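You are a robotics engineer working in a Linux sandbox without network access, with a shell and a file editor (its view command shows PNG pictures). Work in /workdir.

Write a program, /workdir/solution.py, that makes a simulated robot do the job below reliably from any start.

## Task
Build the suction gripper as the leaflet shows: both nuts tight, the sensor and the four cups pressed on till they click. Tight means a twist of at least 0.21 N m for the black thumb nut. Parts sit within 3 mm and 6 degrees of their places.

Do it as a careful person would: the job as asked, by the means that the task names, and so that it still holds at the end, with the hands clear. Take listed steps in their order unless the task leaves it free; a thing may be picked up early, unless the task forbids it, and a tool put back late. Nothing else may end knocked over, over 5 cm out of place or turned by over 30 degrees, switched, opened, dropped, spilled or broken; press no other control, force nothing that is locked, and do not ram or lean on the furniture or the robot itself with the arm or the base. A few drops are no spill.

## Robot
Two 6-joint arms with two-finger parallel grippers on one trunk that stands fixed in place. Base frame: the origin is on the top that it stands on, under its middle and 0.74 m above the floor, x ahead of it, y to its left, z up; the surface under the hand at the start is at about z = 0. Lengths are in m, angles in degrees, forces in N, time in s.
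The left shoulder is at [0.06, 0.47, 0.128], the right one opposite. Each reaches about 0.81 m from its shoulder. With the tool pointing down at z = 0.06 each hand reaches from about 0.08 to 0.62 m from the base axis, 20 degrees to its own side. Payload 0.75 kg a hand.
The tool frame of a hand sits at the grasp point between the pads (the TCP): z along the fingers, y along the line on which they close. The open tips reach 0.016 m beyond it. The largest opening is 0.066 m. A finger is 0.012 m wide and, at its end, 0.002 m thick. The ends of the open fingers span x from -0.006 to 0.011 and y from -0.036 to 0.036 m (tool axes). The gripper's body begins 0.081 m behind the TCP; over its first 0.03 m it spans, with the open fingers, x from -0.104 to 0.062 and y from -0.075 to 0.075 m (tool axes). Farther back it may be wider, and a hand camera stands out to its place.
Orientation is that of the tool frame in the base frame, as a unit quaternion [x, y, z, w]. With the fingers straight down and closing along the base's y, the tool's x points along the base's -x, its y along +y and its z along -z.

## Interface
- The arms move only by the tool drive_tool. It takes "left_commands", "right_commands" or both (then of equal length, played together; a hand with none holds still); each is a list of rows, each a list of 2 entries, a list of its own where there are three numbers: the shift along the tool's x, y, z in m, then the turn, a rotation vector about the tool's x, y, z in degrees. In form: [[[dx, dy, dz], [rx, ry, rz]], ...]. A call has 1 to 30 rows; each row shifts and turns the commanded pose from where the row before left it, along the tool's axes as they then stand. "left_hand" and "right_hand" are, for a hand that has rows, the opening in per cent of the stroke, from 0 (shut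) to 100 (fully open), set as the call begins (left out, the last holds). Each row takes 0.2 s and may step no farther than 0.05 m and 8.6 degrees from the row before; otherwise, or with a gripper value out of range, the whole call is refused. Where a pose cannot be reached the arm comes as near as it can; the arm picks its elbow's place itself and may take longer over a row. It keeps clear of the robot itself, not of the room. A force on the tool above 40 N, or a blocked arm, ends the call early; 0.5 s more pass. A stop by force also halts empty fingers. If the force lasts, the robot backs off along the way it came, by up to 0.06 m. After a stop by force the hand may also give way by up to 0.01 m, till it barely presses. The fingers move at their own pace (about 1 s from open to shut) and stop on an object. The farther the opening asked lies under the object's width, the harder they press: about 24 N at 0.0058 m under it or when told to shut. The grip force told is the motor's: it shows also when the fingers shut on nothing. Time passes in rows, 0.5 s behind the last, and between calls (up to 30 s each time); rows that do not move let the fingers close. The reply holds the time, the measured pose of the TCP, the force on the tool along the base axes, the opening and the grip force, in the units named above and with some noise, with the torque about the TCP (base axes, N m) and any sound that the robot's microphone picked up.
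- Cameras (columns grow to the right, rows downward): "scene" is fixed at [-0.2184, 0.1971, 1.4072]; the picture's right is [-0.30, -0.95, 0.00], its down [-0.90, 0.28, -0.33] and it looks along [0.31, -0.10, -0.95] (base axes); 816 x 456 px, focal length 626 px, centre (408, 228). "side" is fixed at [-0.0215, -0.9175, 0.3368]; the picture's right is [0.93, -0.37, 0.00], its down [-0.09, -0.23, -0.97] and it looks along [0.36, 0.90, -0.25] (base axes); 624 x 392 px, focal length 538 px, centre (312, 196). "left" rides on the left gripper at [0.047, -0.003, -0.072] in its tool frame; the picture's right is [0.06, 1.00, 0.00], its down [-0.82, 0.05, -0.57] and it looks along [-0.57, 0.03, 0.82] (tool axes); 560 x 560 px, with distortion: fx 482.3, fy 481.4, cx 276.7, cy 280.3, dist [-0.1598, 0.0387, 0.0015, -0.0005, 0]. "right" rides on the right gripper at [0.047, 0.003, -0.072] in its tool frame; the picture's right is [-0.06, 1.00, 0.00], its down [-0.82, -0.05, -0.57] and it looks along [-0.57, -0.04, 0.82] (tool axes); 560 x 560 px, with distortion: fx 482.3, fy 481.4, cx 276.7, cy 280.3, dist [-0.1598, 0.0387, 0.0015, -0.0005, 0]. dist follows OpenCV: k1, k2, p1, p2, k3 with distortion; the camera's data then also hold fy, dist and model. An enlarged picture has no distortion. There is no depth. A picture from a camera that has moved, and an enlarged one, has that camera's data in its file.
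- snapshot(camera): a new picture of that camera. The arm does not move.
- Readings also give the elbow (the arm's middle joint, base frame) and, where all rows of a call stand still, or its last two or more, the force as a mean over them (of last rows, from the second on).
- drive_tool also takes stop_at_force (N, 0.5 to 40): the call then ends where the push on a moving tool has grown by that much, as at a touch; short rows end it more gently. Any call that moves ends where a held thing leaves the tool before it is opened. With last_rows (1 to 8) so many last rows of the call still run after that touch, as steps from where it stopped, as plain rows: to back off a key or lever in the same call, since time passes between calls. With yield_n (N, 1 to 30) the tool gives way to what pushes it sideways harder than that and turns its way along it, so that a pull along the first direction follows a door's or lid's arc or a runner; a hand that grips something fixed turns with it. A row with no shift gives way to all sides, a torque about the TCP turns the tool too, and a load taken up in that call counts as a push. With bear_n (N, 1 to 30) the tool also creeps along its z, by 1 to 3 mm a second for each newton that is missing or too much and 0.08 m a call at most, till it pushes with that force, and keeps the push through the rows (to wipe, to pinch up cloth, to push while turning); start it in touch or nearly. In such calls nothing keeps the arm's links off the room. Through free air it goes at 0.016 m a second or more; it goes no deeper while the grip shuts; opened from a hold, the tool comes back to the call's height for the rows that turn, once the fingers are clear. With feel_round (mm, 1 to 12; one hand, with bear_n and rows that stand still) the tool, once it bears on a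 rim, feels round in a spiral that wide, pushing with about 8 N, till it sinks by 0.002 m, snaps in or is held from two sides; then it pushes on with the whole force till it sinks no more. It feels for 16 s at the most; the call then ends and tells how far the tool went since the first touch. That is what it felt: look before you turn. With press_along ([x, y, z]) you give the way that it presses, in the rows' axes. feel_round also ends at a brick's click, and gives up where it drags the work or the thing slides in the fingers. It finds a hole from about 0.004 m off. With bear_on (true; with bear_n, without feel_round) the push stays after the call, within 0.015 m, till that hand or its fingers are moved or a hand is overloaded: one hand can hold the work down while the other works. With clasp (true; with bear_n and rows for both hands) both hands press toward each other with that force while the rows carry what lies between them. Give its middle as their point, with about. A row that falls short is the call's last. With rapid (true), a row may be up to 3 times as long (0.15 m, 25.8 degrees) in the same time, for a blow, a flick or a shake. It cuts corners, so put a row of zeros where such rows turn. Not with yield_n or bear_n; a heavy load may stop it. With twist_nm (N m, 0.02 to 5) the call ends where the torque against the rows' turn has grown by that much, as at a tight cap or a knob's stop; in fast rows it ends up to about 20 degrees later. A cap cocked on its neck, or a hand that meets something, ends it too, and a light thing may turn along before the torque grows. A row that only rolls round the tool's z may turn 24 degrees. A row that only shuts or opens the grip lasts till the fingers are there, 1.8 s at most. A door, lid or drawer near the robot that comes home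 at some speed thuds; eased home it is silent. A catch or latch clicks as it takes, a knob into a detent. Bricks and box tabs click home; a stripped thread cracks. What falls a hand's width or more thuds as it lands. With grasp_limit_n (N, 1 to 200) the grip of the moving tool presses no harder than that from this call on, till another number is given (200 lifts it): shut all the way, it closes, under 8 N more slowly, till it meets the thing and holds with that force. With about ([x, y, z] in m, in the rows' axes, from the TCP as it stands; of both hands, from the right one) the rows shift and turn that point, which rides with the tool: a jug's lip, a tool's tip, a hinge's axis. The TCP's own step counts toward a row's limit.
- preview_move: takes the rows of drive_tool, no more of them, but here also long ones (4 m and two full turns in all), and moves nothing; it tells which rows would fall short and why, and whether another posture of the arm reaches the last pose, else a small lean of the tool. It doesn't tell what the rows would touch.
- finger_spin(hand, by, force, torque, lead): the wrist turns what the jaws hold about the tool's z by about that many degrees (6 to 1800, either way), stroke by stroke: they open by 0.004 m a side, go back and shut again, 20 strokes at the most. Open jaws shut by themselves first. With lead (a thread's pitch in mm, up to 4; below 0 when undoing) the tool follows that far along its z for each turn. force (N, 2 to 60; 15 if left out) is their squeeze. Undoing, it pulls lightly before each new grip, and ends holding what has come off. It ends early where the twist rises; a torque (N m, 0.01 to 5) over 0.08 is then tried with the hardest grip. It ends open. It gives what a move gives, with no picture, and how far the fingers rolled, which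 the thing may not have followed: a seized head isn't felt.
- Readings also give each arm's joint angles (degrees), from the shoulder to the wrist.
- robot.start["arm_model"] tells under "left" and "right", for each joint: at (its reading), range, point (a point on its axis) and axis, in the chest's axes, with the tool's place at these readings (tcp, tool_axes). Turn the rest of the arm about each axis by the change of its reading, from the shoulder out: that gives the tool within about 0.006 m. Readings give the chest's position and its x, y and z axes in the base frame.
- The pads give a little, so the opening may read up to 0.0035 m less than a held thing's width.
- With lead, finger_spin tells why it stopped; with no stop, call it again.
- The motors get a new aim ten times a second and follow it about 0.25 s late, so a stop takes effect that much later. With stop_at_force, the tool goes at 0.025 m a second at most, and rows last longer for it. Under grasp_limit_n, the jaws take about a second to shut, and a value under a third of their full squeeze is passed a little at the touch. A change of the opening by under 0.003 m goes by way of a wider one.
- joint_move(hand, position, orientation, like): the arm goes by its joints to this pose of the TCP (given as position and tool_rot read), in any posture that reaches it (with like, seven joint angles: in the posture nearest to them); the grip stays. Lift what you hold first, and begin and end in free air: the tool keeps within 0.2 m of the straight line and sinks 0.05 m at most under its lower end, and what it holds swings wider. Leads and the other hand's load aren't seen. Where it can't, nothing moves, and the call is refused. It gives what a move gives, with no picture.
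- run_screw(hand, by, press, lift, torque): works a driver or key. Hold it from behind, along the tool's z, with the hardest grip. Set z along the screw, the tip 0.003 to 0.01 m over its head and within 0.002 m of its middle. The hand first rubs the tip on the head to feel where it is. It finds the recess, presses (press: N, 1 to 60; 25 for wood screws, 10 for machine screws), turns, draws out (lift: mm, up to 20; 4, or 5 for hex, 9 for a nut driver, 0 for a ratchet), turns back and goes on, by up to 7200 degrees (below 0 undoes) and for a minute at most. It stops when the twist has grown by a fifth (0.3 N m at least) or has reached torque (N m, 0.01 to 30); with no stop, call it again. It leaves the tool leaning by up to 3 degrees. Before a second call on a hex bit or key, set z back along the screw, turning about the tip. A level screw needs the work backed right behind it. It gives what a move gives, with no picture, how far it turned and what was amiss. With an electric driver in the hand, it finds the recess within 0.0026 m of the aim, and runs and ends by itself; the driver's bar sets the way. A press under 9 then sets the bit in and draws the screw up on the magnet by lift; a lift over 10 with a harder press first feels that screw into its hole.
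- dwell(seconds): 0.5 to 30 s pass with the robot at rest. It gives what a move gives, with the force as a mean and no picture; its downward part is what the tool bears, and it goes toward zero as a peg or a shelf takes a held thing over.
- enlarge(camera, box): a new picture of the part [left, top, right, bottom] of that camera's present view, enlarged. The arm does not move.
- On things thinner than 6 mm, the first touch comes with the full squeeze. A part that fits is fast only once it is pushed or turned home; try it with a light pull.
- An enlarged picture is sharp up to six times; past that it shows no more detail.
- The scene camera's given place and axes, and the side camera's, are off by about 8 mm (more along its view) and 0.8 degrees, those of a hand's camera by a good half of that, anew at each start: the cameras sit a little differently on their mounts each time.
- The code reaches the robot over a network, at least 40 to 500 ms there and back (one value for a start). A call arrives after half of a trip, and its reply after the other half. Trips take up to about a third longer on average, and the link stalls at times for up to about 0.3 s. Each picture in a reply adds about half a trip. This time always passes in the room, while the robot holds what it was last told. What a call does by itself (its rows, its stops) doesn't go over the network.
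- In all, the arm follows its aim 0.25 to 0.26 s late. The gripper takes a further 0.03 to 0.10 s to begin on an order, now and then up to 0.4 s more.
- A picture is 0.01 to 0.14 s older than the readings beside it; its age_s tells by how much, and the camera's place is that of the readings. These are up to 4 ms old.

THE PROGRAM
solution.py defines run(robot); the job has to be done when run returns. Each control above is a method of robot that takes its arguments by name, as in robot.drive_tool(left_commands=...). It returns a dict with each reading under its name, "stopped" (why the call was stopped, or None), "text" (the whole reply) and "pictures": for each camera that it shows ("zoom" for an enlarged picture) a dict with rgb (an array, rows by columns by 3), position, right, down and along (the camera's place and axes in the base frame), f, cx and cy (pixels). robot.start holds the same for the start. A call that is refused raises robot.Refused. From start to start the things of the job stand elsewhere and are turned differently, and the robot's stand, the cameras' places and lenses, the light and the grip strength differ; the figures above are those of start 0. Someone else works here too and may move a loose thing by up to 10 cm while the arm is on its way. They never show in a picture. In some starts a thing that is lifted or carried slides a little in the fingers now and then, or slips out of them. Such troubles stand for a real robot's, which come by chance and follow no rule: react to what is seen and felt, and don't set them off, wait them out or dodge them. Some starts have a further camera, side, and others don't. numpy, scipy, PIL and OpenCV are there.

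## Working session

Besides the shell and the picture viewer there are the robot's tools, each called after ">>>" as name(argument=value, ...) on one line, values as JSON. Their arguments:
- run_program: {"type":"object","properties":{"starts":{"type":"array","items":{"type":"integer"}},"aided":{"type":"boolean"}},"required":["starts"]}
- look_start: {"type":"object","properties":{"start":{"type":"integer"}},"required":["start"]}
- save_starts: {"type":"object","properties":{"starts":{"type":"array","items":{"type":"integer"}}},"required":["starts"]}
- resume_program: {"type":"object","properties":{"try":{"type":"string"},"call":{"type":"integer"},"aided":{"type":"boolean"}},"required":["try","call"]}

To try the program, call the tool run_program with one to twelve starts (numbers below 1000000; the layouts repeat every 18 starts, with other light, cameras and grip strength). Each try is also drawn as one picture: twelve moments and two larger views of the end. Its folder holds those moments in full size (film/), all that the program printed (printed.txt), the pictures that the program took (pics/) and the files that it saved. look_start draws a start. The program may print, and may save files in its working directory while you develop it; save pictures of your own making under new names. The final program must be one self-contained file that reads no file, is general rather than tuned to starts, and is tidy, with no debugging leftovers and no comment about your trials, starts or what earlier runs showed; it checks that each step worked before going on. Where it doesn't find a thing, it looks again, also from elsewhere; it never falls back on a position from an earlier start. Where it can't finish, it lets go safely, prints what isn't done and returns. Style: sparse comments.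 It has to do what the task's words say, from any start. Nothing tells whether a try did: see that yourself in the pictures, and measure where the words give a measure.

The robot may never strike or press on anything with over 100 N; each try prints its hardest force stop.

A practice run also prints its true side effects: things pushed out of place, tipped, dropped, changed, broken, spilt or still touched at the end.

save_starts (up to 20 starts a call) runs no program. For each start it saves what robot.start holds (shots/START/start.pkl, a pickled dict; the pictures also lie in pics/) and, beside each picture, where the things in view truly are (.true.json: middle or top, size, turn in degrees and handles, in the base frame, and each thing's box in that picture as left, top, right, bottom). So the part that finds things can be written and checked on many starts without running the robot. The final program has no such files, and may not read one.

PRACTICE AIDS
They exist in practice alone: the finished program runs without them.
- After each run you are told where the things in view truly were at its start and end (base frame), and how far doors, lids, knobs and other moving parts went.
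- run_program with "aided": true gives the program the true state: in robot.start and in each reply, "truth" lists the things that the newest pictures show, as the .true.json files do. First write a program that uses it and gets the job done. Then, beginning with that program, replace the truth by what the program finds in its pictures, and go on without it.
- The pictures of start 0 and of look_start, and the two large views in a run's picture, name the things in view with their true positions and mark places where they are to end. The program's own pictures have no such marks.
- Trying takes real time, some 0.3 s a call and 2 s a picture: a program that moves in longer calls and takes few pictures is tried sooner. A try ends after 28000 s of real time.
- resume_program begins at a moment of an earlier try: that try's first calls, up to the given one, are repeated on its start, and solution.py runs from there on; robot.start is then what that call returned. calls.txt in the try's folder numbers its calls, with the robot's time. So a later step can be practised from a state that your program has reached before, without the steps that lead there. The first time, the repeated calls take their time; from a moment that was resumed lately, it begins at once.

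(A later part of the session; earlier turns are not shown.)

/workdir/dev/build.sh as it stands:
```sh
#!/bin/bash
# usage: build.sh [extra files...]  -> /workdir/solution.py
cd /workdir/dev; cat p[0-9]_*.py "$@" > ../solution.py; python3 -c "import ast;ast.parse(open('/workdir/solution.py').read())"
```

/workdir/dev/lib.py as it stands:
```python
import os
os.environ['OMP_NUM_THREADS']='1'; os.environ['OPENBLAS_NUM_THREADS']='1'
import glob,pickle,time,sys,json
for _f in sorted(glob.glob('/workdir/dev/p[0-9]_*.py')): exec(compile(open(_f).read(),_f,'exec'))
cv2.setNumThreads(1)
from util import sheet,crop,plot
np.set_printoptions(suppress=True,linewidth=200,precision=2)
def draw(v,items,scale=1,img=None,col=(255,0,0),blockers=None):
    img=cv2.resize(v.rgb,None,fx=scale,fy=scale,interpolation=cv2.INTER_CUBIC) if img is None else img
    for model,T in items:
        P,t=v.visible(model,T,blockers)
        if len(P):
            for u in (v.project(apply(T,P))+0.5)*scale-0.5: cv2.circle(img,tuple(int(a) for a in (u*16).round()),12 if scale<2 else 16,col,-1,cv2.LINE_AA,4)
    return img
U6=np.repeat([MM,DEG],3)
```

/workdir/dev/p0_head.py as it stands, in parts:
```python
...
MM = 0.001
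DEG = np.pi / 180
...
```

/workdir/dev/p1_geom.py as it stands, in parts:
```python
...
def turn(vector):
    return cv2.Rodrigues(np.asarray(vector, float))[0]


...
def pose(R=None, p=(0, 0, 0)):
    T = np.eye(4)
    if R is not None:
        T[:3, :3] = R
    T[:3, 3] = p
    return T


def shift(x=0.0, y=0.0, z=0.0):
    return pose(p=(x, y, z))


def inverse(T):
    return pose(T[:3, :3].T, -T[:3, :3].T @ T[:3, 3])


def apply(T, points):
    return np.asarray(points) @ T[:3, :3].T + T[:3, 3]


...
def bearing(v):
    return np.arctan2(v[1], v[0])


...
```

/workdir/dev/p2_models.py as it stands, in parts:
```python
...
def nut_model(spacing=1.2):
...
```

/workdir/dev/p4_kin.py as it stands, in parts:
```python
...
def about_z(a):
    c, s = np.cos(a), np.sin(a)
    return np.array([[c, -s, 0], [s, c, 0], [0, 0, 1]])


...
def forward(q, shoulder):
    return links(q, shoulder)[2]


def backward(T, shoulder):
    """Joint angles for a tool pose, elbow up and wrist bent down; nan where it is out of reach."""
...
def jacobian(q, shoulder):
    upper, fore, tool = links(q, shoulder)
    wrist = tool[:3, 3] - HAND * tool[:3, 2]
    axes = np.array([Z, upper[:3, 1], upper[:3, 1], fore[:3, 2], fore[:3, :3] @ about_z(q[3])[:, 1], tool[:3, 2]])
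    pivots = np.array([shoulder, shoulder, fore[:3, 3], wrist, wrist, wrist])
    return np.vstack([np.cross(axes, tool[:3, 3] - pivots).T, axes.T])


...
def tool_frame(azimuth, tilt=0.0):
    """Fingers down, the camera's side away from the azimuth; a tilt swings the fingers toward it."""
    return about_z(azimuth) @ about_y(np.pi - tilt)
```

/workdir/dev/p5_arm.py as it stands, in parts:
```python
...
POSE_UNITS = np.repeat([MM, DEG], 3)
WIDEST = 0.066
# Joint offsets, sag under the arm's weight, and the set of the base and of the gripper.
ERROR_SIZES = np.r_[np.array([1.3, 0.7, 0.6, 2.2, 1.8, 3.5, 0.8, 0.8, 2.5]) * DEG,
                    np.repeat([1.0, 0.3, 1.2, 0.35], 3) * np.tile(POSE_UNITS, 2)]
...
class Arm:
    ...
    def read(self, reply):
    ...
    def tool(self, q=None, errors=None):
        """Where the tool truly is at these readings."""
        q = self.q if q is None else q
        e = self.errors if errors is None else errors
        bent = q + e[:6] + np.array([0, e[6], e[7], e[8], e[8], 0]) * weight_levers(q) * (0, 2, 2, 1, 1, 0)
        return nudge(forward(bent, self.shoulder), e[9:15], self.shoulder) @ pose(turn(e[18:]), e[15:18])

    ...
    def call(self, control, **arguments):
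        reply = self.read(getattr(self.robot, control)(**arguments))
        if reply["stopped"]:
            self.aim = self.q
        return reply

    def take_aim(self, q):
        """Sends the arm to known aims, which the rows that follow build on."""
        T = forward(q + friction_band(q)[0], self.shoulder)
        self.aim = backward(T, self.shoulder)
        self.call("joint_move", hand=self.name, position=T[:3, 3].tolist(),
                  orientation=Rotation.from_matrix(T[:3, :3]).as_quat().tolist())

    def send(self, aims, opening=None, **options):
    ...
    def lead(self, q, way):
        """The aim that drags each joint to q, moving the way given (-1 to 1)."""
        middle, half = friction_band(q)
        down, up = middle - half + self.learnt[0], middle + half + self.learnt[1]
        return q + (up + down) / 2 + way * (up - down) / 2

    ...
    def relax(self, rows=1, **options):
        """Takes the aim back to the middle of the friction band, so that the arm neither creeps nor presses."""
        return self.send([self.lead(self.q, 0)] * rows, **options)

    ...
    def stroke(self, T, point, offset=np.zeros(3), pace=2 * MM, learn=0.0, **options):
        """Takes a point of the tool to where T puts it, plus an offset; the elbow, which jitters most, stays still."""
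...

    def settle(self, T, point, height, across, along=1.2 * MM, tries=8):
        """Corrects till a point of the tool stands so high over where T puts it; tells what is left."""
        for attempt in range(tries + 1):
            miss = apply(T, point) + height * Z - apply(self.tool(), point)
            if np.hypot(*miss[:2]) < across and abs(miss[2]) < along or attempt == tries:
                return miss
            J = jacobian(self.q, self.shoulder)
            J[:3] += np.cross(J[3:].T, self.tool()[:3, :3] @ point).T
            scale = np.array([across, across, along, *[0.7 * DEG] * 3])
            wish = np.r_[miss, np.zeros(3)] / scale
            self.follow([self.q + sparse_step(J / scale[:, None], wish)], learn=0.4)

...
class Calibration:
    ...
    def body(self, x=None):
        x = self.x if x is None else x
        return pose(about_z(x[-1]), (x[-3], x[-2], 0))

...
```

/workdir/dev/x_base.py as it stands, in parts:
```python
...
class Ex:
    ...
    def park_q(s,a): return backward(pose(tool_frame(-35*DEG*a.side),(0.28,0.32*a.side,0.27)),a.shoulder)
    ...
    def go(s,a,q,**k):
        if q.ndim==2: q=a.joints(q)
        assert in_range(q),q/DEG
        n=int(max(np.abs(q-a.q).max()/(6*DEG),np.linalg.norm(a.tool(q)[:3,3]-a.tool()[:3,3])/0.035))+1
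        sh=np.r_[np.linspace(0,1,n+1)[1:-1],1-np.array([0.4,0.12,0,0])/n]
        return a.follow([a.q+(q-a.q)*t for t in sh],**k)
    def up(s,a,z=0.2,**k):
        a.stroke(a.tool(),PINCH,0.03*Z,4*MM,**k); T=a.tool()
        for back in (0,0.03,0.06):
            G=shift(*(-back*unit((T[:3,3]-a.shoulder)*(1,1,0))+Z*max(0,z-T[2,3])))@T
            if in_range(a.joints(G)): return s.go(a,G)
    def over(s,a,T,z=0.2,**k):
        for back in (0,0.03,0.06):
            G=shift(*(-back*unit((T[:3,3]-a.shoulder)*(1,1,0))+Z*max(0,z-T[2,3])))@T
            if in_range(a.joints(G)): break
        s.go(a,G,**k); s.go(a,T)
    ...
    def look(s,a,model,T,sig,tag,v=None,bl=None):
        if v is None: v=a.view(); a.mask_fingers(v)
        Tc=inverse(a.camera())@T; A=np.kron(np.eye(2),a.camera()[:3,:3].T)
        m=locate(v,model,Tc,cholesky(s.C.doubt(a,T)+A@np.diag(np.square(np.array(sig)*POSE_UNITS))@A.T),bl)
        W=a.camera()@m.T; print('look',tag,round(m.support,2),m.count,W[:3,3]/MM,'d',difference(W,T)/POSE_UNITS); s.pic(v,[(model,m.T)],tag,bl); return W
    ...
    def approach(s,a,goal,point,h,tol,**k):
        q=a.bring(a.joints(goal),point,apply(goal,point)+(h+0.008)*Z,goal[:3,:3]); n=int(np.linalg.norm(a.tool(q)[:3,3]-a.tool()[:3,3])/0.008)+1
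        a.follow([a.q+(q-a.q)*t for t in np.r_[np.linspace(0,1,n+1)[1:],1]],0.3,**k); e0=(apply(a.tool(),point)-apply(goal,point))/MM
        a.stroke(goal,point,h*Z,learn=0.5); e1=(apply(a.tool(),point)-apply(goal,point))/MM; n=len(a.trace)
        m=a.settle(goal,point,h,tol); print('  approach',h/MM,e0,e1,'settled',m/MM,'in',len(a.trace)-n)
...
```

View /workdir/pics/a.png

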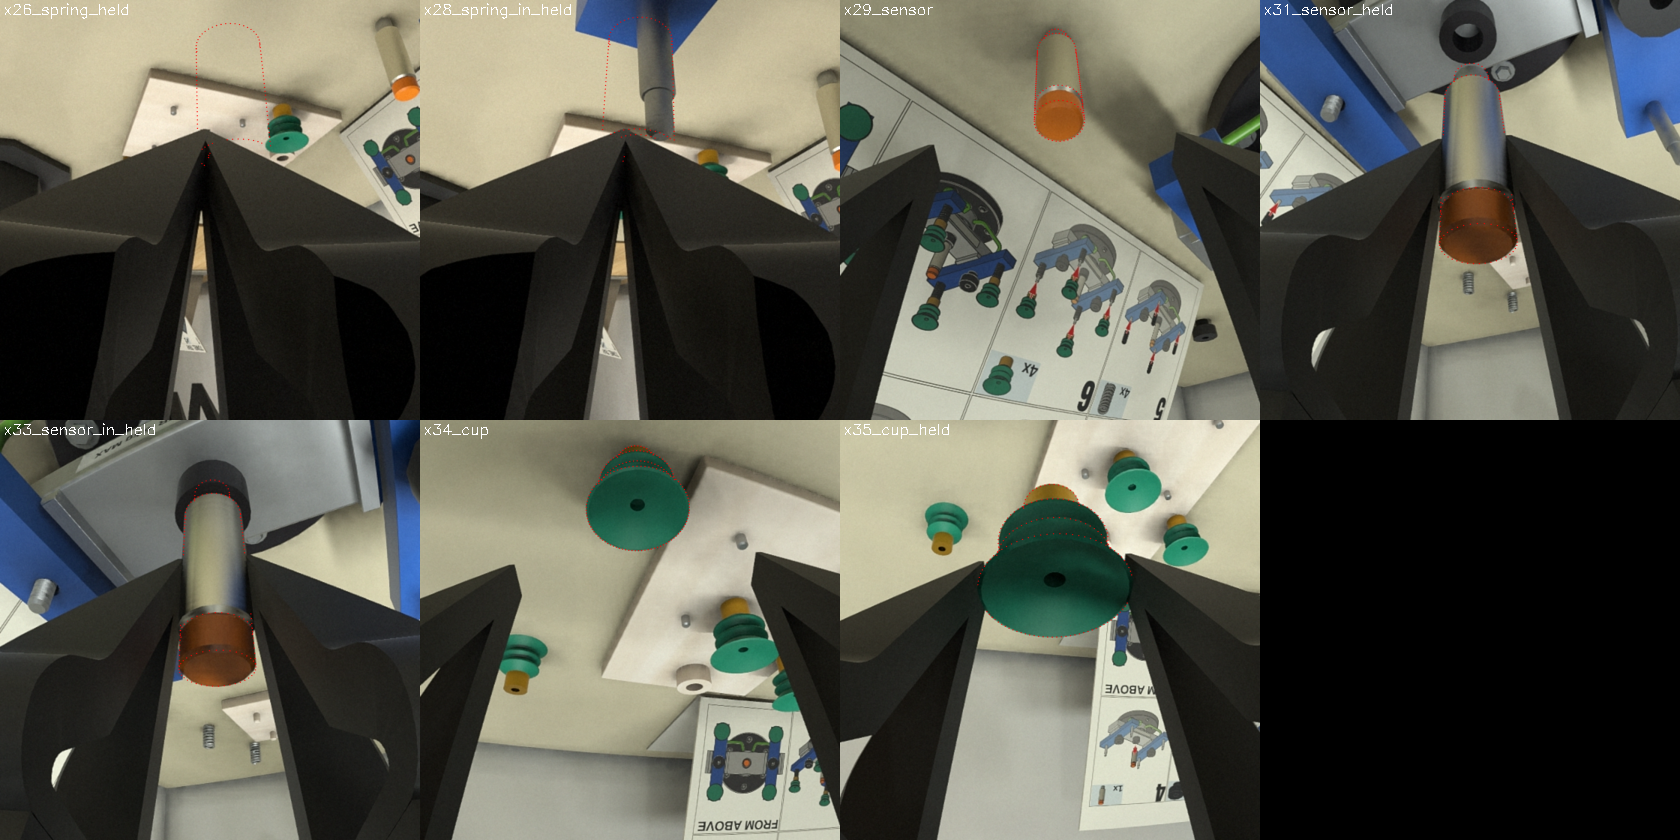

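```bash
cd /workdir/dev; tail -1 ../runs/011_start0/calls.txt; python3 - <<'EOF'
s=open('p5_arm.py').read()
s=s.replace('''        if reply["stopped"]:
            self.aim = self.q
''','''        if reply["stopped"]:
            print(self.name, reply["stopped"])
            self.aim = self.q
''')
s=s.replace('''    def settle(self''','''    def press(self, force, point, rows=4, **options):
        """Pushes straight down at a point of the tool, by the aims that make the joints' springs bear that force."""
        J = jacobian(self.q, self.shoulder)
        load = -force * (J[2] + np.cross(J[3:].T, self.tool()[:3, :3] @ point)[:, 2])
        aim = self.lead(self.q, np.array([0, 1, 0, 0, 0, 0])) + load / STIFFNESS
        return self.send(list(np.linspace(self.aim, aim, rows + 1)[1:]) + [aim], **options)

    def settle(self''').replace("WIDEST = 0.066\n","WIDEST = 0.066\nSTIFFNESS = np.array([43, 265, 227, 10.4, 37, 10.4])\n")
open('p5_arm.py','w').write(s)
EOF
cat > x_3.py <<'EOF'
def run(robot):
    s=Ex(robot,'/workdir/runs/011_start0/cupheld.pkl'); L,R=s.L,s.R
    L.take_aim(L.q); R.take_aim(R.q)
    tip=np.array([4.6,0,17])*MM
    for name,top,tilt in (('green suction cup',apply(s.A,(-0.07,0,0.0445+0.039)),20),('sheet sensor',(0,0,0.130),15)):
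        p=apply(s.C.body(),top); Rr=tool_frame(bearing(p-R.shoulder),tilt*DEG); P=pose(Rr,p-Rr@tip)
        s.over(R,shift(z=0.035)@P,z=0.19,opening=0.0); s.approach(R,P,tip,5*MM,1*MM); R.stroke(P,tip,-3*MM*Z)
        for F in (4,7,10,13,16,20,25,30):
            r=R.press(F,tip); print(name[:6],F,(apply(R.tool(),tip)-p)/MM,R.force,[k+':'+str(r[k]) for k in r if not k.startswith(('left','right','chest','text','clock','truth','pictures','stopped'))])
        R.relax(2); s.up(R); print([(t['centre'],t['tilt']) for t in robot.snapshot(camera='scene')['truth'] if t['name']==name and t['centre'][2]>0.07])
    s.go(R,s.park_q(R))
    M=nut_model(); N=s.C.body()@shift(-0.07,0,0.076); pt=np.array([0.004,0,0.012])
    for yaw in (0,):
        Rr=tool_frame(bearing(N[:3,3]-L.shoulder)); s.over(L,pose(Rr,N[:3,3]+0.06*Z-Rr@pt),opening=0.045); N=s.look(L,M,N,(1,1,1,.5,.5,.1),'nut')
        for k in range(2):
            Rr=L.tool()[:3,:3]; Rr=turn(np.cross(Rr[:,2],-Z))@Rr; P=pose(Rr,N[:3,3]+[0.010,0.017][k]*Z-Rr@pt); s.approach(L,P,pt,0,0.7*MM); L.relax(4,opening=0.0); out=[]
            for i in range(13):
                n=3; step=inverse(forward(L.aim,L.shoulder)); 
                r=L.call('drive_tool',left_commands=[[[0,0,0],[0,0,1]]]*3+[[[0,0,0],[0,0,0]]]*2,about=[0.004,0,0]); out.append((round(L.q[5]/DEG),r['left_torque'][2],round(L.opening/MM,1)))
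            print(out); print([(x['centre'][:2],x['yaw']) for x in robot.snapshot(camera='side')['truth'] if x['name']=='gripper body' or x['name']=='black thumb nut' and x['centre'][2]>0.05])
            L.aim=backward(forward(L.aim,L.shoulder)@shift(x=0.004)@pose(about_z(39*DEG))@shift(x=-0.004),L.shoulder); L.relax(3,opening=0.045); L.stroke(L.tool(),pt,0.02*Z)
EOF
./build.sh x_base.py x_3.py
```

```text
298 499.9 s snapshot
```

>>> resume_program(try="011_start0", call=298, aided=true)

```text
start 0: the program crashed; ended at 502 s after 2 calls; force stops 0; side effects: none; picture: runs/012_start0/film.png
truly, at the start (base frame, m): gripper body middle [0.291, 0.017, 0.044], turned -5.0 degrees; blue cross arm middle [0.229, 0.131, 0.028], turned -89.0 degrees; blue cross arm middle [0.363, 0.213, 0.028], turned -86.0 degrees; stem spring middle [0.43, 0.412, 0.014], turned 62.0 degrees; stem spring middle [0.456, 0.326, 0.014], turned -109.0 degrees; stem spring middle [0.259, 0.279, 0.026], turned 18.0 degrees; stem spring middle [0.184, 0.314, 0.014], turned 28.0 degrees; black thumb nut middle [0.491, 0.257, 0.011], turned 106.0 degrees; black thumb nut middle [0.38, 0.431, 0.011], turned -101.0 degrees; green suction cup middle [0.305, -0.306, 0.031], turned -120.0 degrees; green suction cup middle [0.234, -0.39, 0.019], turned -124.0 degrees; green suction cup middle [0.408, -0.435, 0.019], turned -173.0 degrees; green suction cup middle [0.353, -0.231, 0.031], turned -77.0 degrees; sheet sensor middle [0.379, -0.119, 0.034], turned -78.0 degrees; leaflet middle [0.541, -0.052, 0.133], turned -89.0 degrees; spring board middle [0.324, 0.327, 0.012], turned -93.0 degrees
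truly, at the end (base frame, m): gripper body middle [0.291, 0.015, 0.044], turned -4.0 degrees; blue cross arm middle [0.221, 0.019, 0.087], turned 176.0 degrees; blue cross arm middle [0.361, 0.011, 0.088], turned 176.0 degrees; stem spring middle [0.43, 0.412, 0.014], turned 62.0 degrees; stem spring middle [0.456, 0.326, 0.014], turned -109.0 degrees; stem spring middle [0.259, 0.279, 0.026], turned 18.0 degrees; stem spring middle [0.169, 0.316, 0.007], turned -155.0 degrees; black thumb nut middle [0.491, 0.257, 0.011], turned 106.0 degrees; black thumb nut middle [0.221, 0.02, 0.087], turned 172.0 degrees; green suction cup middle [0.305, -0.306, 0.031], turned -120.0 degrees; green suction cup middle [0.217, -0.049, 0.125], turned -69.0 degrees; green suction cup middle [0.408, -0.435, 0.019], turned -173.0 degrees; green suction cup middle [0.353, -0.231, 0.031], turned -77.0 degrees; sheet sensor middle [0.291, 0.015, 0.096], turned -60.0 degrees; spring board middle [0.324, 0.327, 0.012], turned -93.0 degrees; leaflet middle [0.541, -0.052, 0.133], turned -89.0 degrees
Traceback (most recent call last):
  File "solution.py", line 927, in run
    for name,top,tilt in (('green suction cup',apply(s.A,(-0.07,0,0.0445+0.039)),20),('sheet sensor',(0,0,0.130),15)):
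                                                     ^^^
AttributeError: 'Ex' object has no attribute 'A'
```

```bash
cd /workdir/runs/012_start0; cat printed.txt | cut -c1-200 | head -20
```

```text
Traceback (most recent call last):
  File "solution.py", line 927, in run
    for name,top,tilt in (('green suction cup',apply(s.A,(-0.07,0,0.0445+0.039)),20),('sheet sensor',(0,0,0.130),15)):
                                                     ^^^
AttributeError: 'Ex' object has no attribute 'A'
```

```bash
cd /workdir/dev; ls -la; wc -l p*.py x*.py lib.py; cat build.sh; cat p0_head.py p1_geom.py p2_models.py
```

```text
total 640
drwxr-xr-x 2 agent agent   4096 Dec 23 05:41 .
drwxr-xr-x 7 agent agent   4096 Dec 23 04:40 ..
-rw-r--r-- 1 agent agent   2682 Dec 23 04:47 T1.pkl
-rwxr-xr-x 1 agent agent    199 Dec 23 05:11 build.sh
-rw-r--r-- 1 agent agent   1176 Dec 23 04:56 cal1.py
-rw-r--r-- 1 agent agent    864 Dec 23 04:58 cal2.py
-rw-r--r-- 1 agent agent   1766 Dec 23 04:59 cal3.py
-rw-r--r-- 1 agent agent   1499 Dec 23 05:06 cal3b.py
-rw-r--r-- 1 agent agent  57371 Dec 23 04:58 cal_0.pkl
-rw-r--r-- 1 agent agent  60003 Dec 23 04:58 cal_12.pkl
-rw-r--r-- 1 agent agent  60003 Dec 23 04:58 cal_14.pkl
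-rw-r--r-- 1 agent agent  60003 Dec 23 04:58 cal_15.pkl
-rw-r--r-- 1 agent agent  57377 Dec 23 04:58 cal_16.pkl
-rw-r--r-- 1 agent agent  53423 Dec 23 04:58 cal_6.pkl
-rw-r--r-- 1 agent agent    418 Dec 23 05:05 f1.py
-rw-r--r-- 1 agent agent    908 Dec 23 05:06 f2.py
-rw-r--r-- 1 agent agent    974 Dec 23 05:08 f3.py
-rw-r--r-- 1 agent agent   2513 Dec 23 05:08 f4.py
-rw-r--r-- 1 agent agent 103144 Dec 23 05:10 fr.pkl
-rw-r--r-- 1 agent agent   1615 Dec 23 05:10 fr1.py
-rw-r--r-- 1 agent agent    766 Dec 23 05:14 fr2.py
-rw-r--r-- 1 agent agent    884 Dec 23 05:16 g1.py
-rw-r--r-- 1 agent agent   1558 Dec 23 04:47 geo1.py
-rw-r--r-- 1 agent agent   4115 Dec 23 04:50 geo2.py
-rw-r--r-- 1 agent agent   1690 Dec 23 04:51 kin0.py
-rw-r--r-- 1 agent agent    779 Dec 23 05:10 lib.py
-rw-r--r-- 1 agent agent   1959 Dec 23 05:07 mounts.pkl
-rw-r--r-- 1 agent agent   2484 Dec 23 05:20 o1.txt
-rw-r--r-- 1 agent agent   2612 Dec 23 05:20 o2.txt
-rw-r--r-- 1 agent agent    475 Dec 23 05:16 p0_head.py
-rw-r--r-- 1 agent agent   6013 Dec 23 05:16 p1_geom.py
-rw-r--r-- 1 agent agent   2933 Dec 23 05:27 p2_models.py
-rw-r--r-- 1 agent agent   9196 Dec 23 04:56 p3_vision.py
-rw-r--r-- 1 agent agent   2389 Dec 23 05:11 p4_kin.py
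-rw-r--r-- 1 agent agent  15971 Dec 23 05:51 p5_arm.py
-rw-r--r-- 1 agent agent    576 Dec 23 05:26 sh.py
-rw-r--r-- 1 agent agent   1418 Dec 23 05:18 t_cal.py
-rw-r--r-- 1 agent agent   1833 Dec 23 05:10 util.py
-rw-r--r-- 1 agent agent   3869 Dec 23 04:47 v0.py
-rw-r--r-- 1 agent agent   1274 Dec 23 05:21 x_1.py
-rw-r--r-- 1 agent agent   2558 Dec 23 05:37 x_2.py
-rw-r--r-- 1 agent agent   2004 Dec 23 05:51 x_3.py
-rw-r--r-- 1 agent agent   5955 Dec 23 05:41 x_base.py
-rw-r--r-- 1 agent agent   1754 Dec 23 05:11 x_fric.py
   15 p0_head.py
  176 p1_geom.py
   88 p2_models.py
  174 p3_vision.py
   62 p4_kin.py
  326 p5_arm.py
   17 x_1.py
   36 x_2.py
   21 x_3.py
   81 x_base.py
   34 x_fric.py
   15 lib.py
 1045 total
#!/bin/bash
# usage: build.sh [extra files...]  -> /workdir/solution.py
cd /workdir/dev; cat p[0-9]_*.py "$@" > ../solution.py; python3 -c "import ast;ast.parse(open('/workdir/solution.py').read())"
"""Builds the suction gripper of the leaflet: cross arms, thumb nuts, sensor, springs, cups.

Parts are found in the scene camera, measured in the hand cameras by fitting edge models, and moved
with a friction- and sag-compensated joint model that the same pictures keep calibrated.
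"""
import itertools

import cv2
import numpy as np
from scipy import ndimage, optimize, spatial
from scipy.spatial.transform import Rotation

MM = 0.001
DEG = np.pi / 180
X, Y, Z = np.eye(3)


# ---------------------------------------------------------------- geometry

def unit(v):
    return v / np.maximum(np.linalg.norm(v, axis=-1, keepdims=True), 1e-12)


def turn(vector):
    return cv2.Rodrigues(np.asarray(vector, float))[0]


def turn_vector(R):
    return Rotation.from_matrix(R).as_rotvec()


def pose(R=None, p=(0, 0, 0)):
    T = np.eye(4)
    if R is not None:
        T[:3, :3] = R
    T[:3, 3] = p
    return T


def shift(x=0.0, y=0.0, z=0.0):
    return pose(p=(x, y, z))


def inverse(T):
    return pose(T[:3, :3].T, -T[:3, :3].T @ T[:3, 3])


def apply(T, points):
    return np.asarray(points) @ T[:3, :3].T + T[:3, 3]


def nudge(T, x, about=None):
    """T shifted by x[:3] and turned by x[3:] about a point, all in the outer frame."""
    about = T[:3, 3] if about is None else about
    R = turn(x[3:6])
    return pose(R, about - R @ about + x[:3]) @ T


def difference(A, B):
    """The nudge that takes B to A."""
    return np.r_[A[:3, 3] - B[:3, 3], turn_vector(A[:3, :3] @ B[:3, :3].T)]


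def heading(angle):
    return np.array([np.cos(angle), np.sin(angle), 0.0])


def bearing(v):
    return np.arctan2(v[1], v[0])


def wrap(angle, period=2 * np.pi):
    return (angle + period / 2) % period - period / 2


def angle_between(a, b):
    return np.arccos(np.clip(unit(a) @ unit(b), -1, 1))


class Solids:
    """Convex solids, each the intersection of half-spaces n.p <= d."""

    def __init__(self, planes=()):
        self.planes = list(planes)

    def moved(self, T):
        return Solids(plane @ inverse(T) for plane in self.planes)

    def __add__(self, other):
        return Solids(self.planes + other.planes)

    def table(self):
        sizes = [len(p) for p in self.planes]
        return np.vstack(self.planes), np.cumsum([0] + sizes[:-1])

    def distance(self, points):
        """A lower bound of each point's distance; below zero inside."""
        if not self.planes:
            return np.full(len(points), np.inf)
        planes, starts = self.table()
        return np.maximum.reduceat(planes[:, :3] @ points.T + planes[:, 3:], starts).min(0)

    def hide(self, eye, points, slack=0.25 * MM):
        if not self.planes or not len(points):
            return np.zeros(len(points), bool)
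        planes, starts = self.table()
        height = (planes[:, :3] @ eye + planes[:, 3] + slack)[:, None].astype(np.float32)
        rate = planes[:, :3].astype(np.float32) @ (points - eye).T.astype(np.float32)
        rate[rate == 0] = 1e-12
        t = -height / rate
        enter = np.maximum.reduceat(np.where(rate < 0, t, 0), starts)
        leave = np.minimum.reduceat(np.where(rate > 0, t, 1), starts)
        return (np.maximum(enter, 0) < np.minimum(leave, 1)).any(0)


def box_planes(lo, hi):
    return np.vstack([np.c_[np.eye(3), -np.array(hi)], np.c_[-np.eye(3), np.array(lo)]])


def hull_planes(points):
    return np.unique(spatial.ConvexHull(points).equations.round(7), axis=0)


def corners(lo, hi):
    return np.array(list(itertools.product(*zip(lo, hi))), float)


def cone_planes(x, y, r0, z0, r1, z1, sides=16):
    a = np.arange(sides) * 2 * np.pi / sides
    slope = (r1 - r0) / (z1 - z0)
    n = np.c_[np.cos(a), np.sin(a), np.full(sides, -slope)]
    d = (r0 - slope * z0) - max(r0, r1) * (1 - np.cos(np.pi / sides)) + n[:, 0] * x + n[:, 1] * y
    walls = np.c_[n, -d] / np.hypot(1, slope)
    return np.vstack([walls, [0, 0, 1, -z1], [0, 0, -1, z0]])


class Model:
    """The edges and solids of a rigid thing; its measures are given in mm."""

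    def __init__(self, spacing=2.0):
        self.spacing = spacing
        self.points = np.zeros((0, 3))
        self.tangents = np.zeros((0, 3))
        self.flanks = []
        self.solids = Solids()

    def add(self, points, tangents):
        self.points = np.vstack([self.points, points * MM])
        self.tangents = np.vstack([self.tangents, np.broadcast_to(tangents, points.shape)])

    def line(self, a, b):
        a, b = np.array(a, float), np.array(b, float)
        n = max(1, round(np.linalg.norm(b - a) / self.spacing))
        self.add(a + np.outer((np.arange(n) + 0.5) / n, b - a), unit(b - a))

    def ring(self, r, z, x=0, y=0):
        n = max(10, round(2 * np.pi * r / self.spacing))
        a = np.arange(n) * 2 * np.pi / n
        c, s = np.cos(a), np.sin(a)
        self.add(np.c_[x + r * c, y + r * s, z + 0 * a], np.c_[-s, c, 0 * a])

    def box(self, lo, hi, edges=True):
        self.solids.planes.append(box_planes(np.array(lo) * MM, np.array(hi) * MM))
        for a, b in itertools.combinations(corners(lo, hi), 2):
            if edges and np.sum(a != b) == 1:
                self.line(a, b)

    def lathe(self, profile, x=0, y=0, rings=None, sides=16):
        """A turned solid through the (radius, height) points of the profile."""
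        for (r0, z0), (r1, z1) in zip(profile, profile[1:]):
            if z1 > z0:
                flank = np.array([x, y, r0, z0, r1, z1]) * MM
                self.flanks.append(flank)
                self.solids.planes.append(cone_planes(*flank, sides))
        for i in range(len(profile)) if rings is None else rings:
            self.ring(*profile[i], x, y)

    def outline(self, eye):
        """Edge points and their tangents as seen from eye, hidden ones included."""
        points, tangents = [self.points], [self.tangents]
        for x, y, r0, z0, r1, z1 in self.flanks:
            away = eye[:2] - (x, y)
            cosine = (r0 + (r1 - r0) * (eye[2] - z0) / (z1 - z0)) / max(np.hypot(*away), 1e-9)
            if abs(cosine) < 1:
                n = max(1, round((z1 - z0) / MM / self.spacing))
                for side in (-1, 1):
                    out = heading(bearing(away) + side * np.arccos(cosine))
                    a, b = r0 * out + (x, y, z0), r1 * out + (x, y, z1)
                    points.append(a + np.outer((np.arange(n) + 0.5) / n, b - a))
                    tangents.append(np.tile(unit(b - a), (n, 1)))
        return np.vstack(points), np.vstack(tangents)


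# ---------------------------------------------------------------- the things

def body_model(spacing=2.5):
    m = Model(spacing)
    m.lathe([(70, 0), (70, 16.5)], sides=40)
    m.lathe([(30, 16.5), (30, 39)], rings=[0])
    m.box((-99.8, -24.7, 39), (99.8, 24.7, 59))
    m.lathe([(12, 59), (12, 73)])
    m.ring(6.4, 73)
    for k in range(6):
        m.ring(7.1, 18.2, *54 * heading((30 + 60 * k) * DEG)[:2])
    for side in (-1, 1):
        m.lathe([(3.8, 59), (3.8, 87)], 70 * side, rings=[], sides=8)
        m.ring(3.1, 87, 70 * side)
        for foot, way in ((53.5, -1), (86.5, 1)):
            section = [(foot + way * dx, 59 + dz) for dx, dz in ((0, 0), (0, 4), (2, 6), (8, 6), (8, 0))]
            for x, z in section:
                m.line((side * x, -24.7, z), (side * x, 24.7, z))
            for (x, z) in section[1:3]:
                lo, hi = sorted((side * x, side * section[3][0]))
                m.box((lo, -24.7, 59), (hi, 24.7, z), edges=False)
    return m


def cross_arm_model(spacing=2.0):
    m = Model(spacing)
    m.box((-85, -15, 0), (85, 15, 16))
    m.ring(4.8, 16)
    for side in (-1, 1):
        m.lathe([(4, 16), (4, 44.5), (3, 44.5), (3, 53.7), (1.8, 55)], 70 * side, rings=[0, 1, 4], sides=8)
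    return m


def nut_model(spacing=1.2):
    m = Model(spacing)
    m.lathe([(8, 0), (8, 10)], rings=[0])
    m.lathe([(14.8, 10), (14.8, 22)], sides=24)
    m.ring(4.3, 0)
    m.ring(4.3, 22)
    return m


def spring_model(spacing=1.0):
    m = Model(spacing)
    m.lathe([(7.3, 0), (7.3, 28)])
    m.ring(5.2, 0)
    m.ring(5.2, 28)
    return m


def cup_model(spacing=1.4):
    m = Model(spacing)
    m.lathe([(9, 0), (9, 12), (16, 18), (12, 22), (16, 26), (12, 30), (20, 37)], rings=[0, 1, 2, 4, 6], sides=24)
    m.ring(3.35, 0)
    return m


def sensor_model(spacing=1.5):
    m = Model(spacing)
    m.lathe([(6, 0), (6, 12), (9, 12), (9, 58), (9, 68)], rings=[0, 2, 3, 4])
    return m


FINGER_EDGES = np.array([(17.3, 21.2, -25), (9.75, 0.1, 17.2), (-0.5, -0.1, 16.55), (-19.35, 5.2, -35)])
FINGER_HULL = np.vstack([FINGER_EDGES, corners((0, 0, 16), (10, 2, 17)), corners((-25, 6, -75), (27, 26, -46))])


def finger_points(points, opening, side):
    return (points + (0, opening / 2 / MM, 0)) * (1, side, 1)


def fingers_model(opening):
    m = Model(1.5)
    for side in (-1, 1):
        points = finger_points(FINGER_EDGES, opening, side)
            m.line(a, b)
    return m


def gripper_pieces(opening):
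    """Corner points, in the tool's frame, of the convex pieces of a gripper; the fingers come first."""
    pieces = [finger_points(FINGER_HULL, opening, side) for side in (-1, 1)]
    pieces += [corners((-22, -75, -96), (24, 75, -74)), corners((20, -12, -90), (60, 12, -72)),
               corners((-107, -25, -136), (-30, 25, -92)), corners((-36, -32, -220), (28, 32, -85))]
    return [piece * MM for piece in pieces]
```

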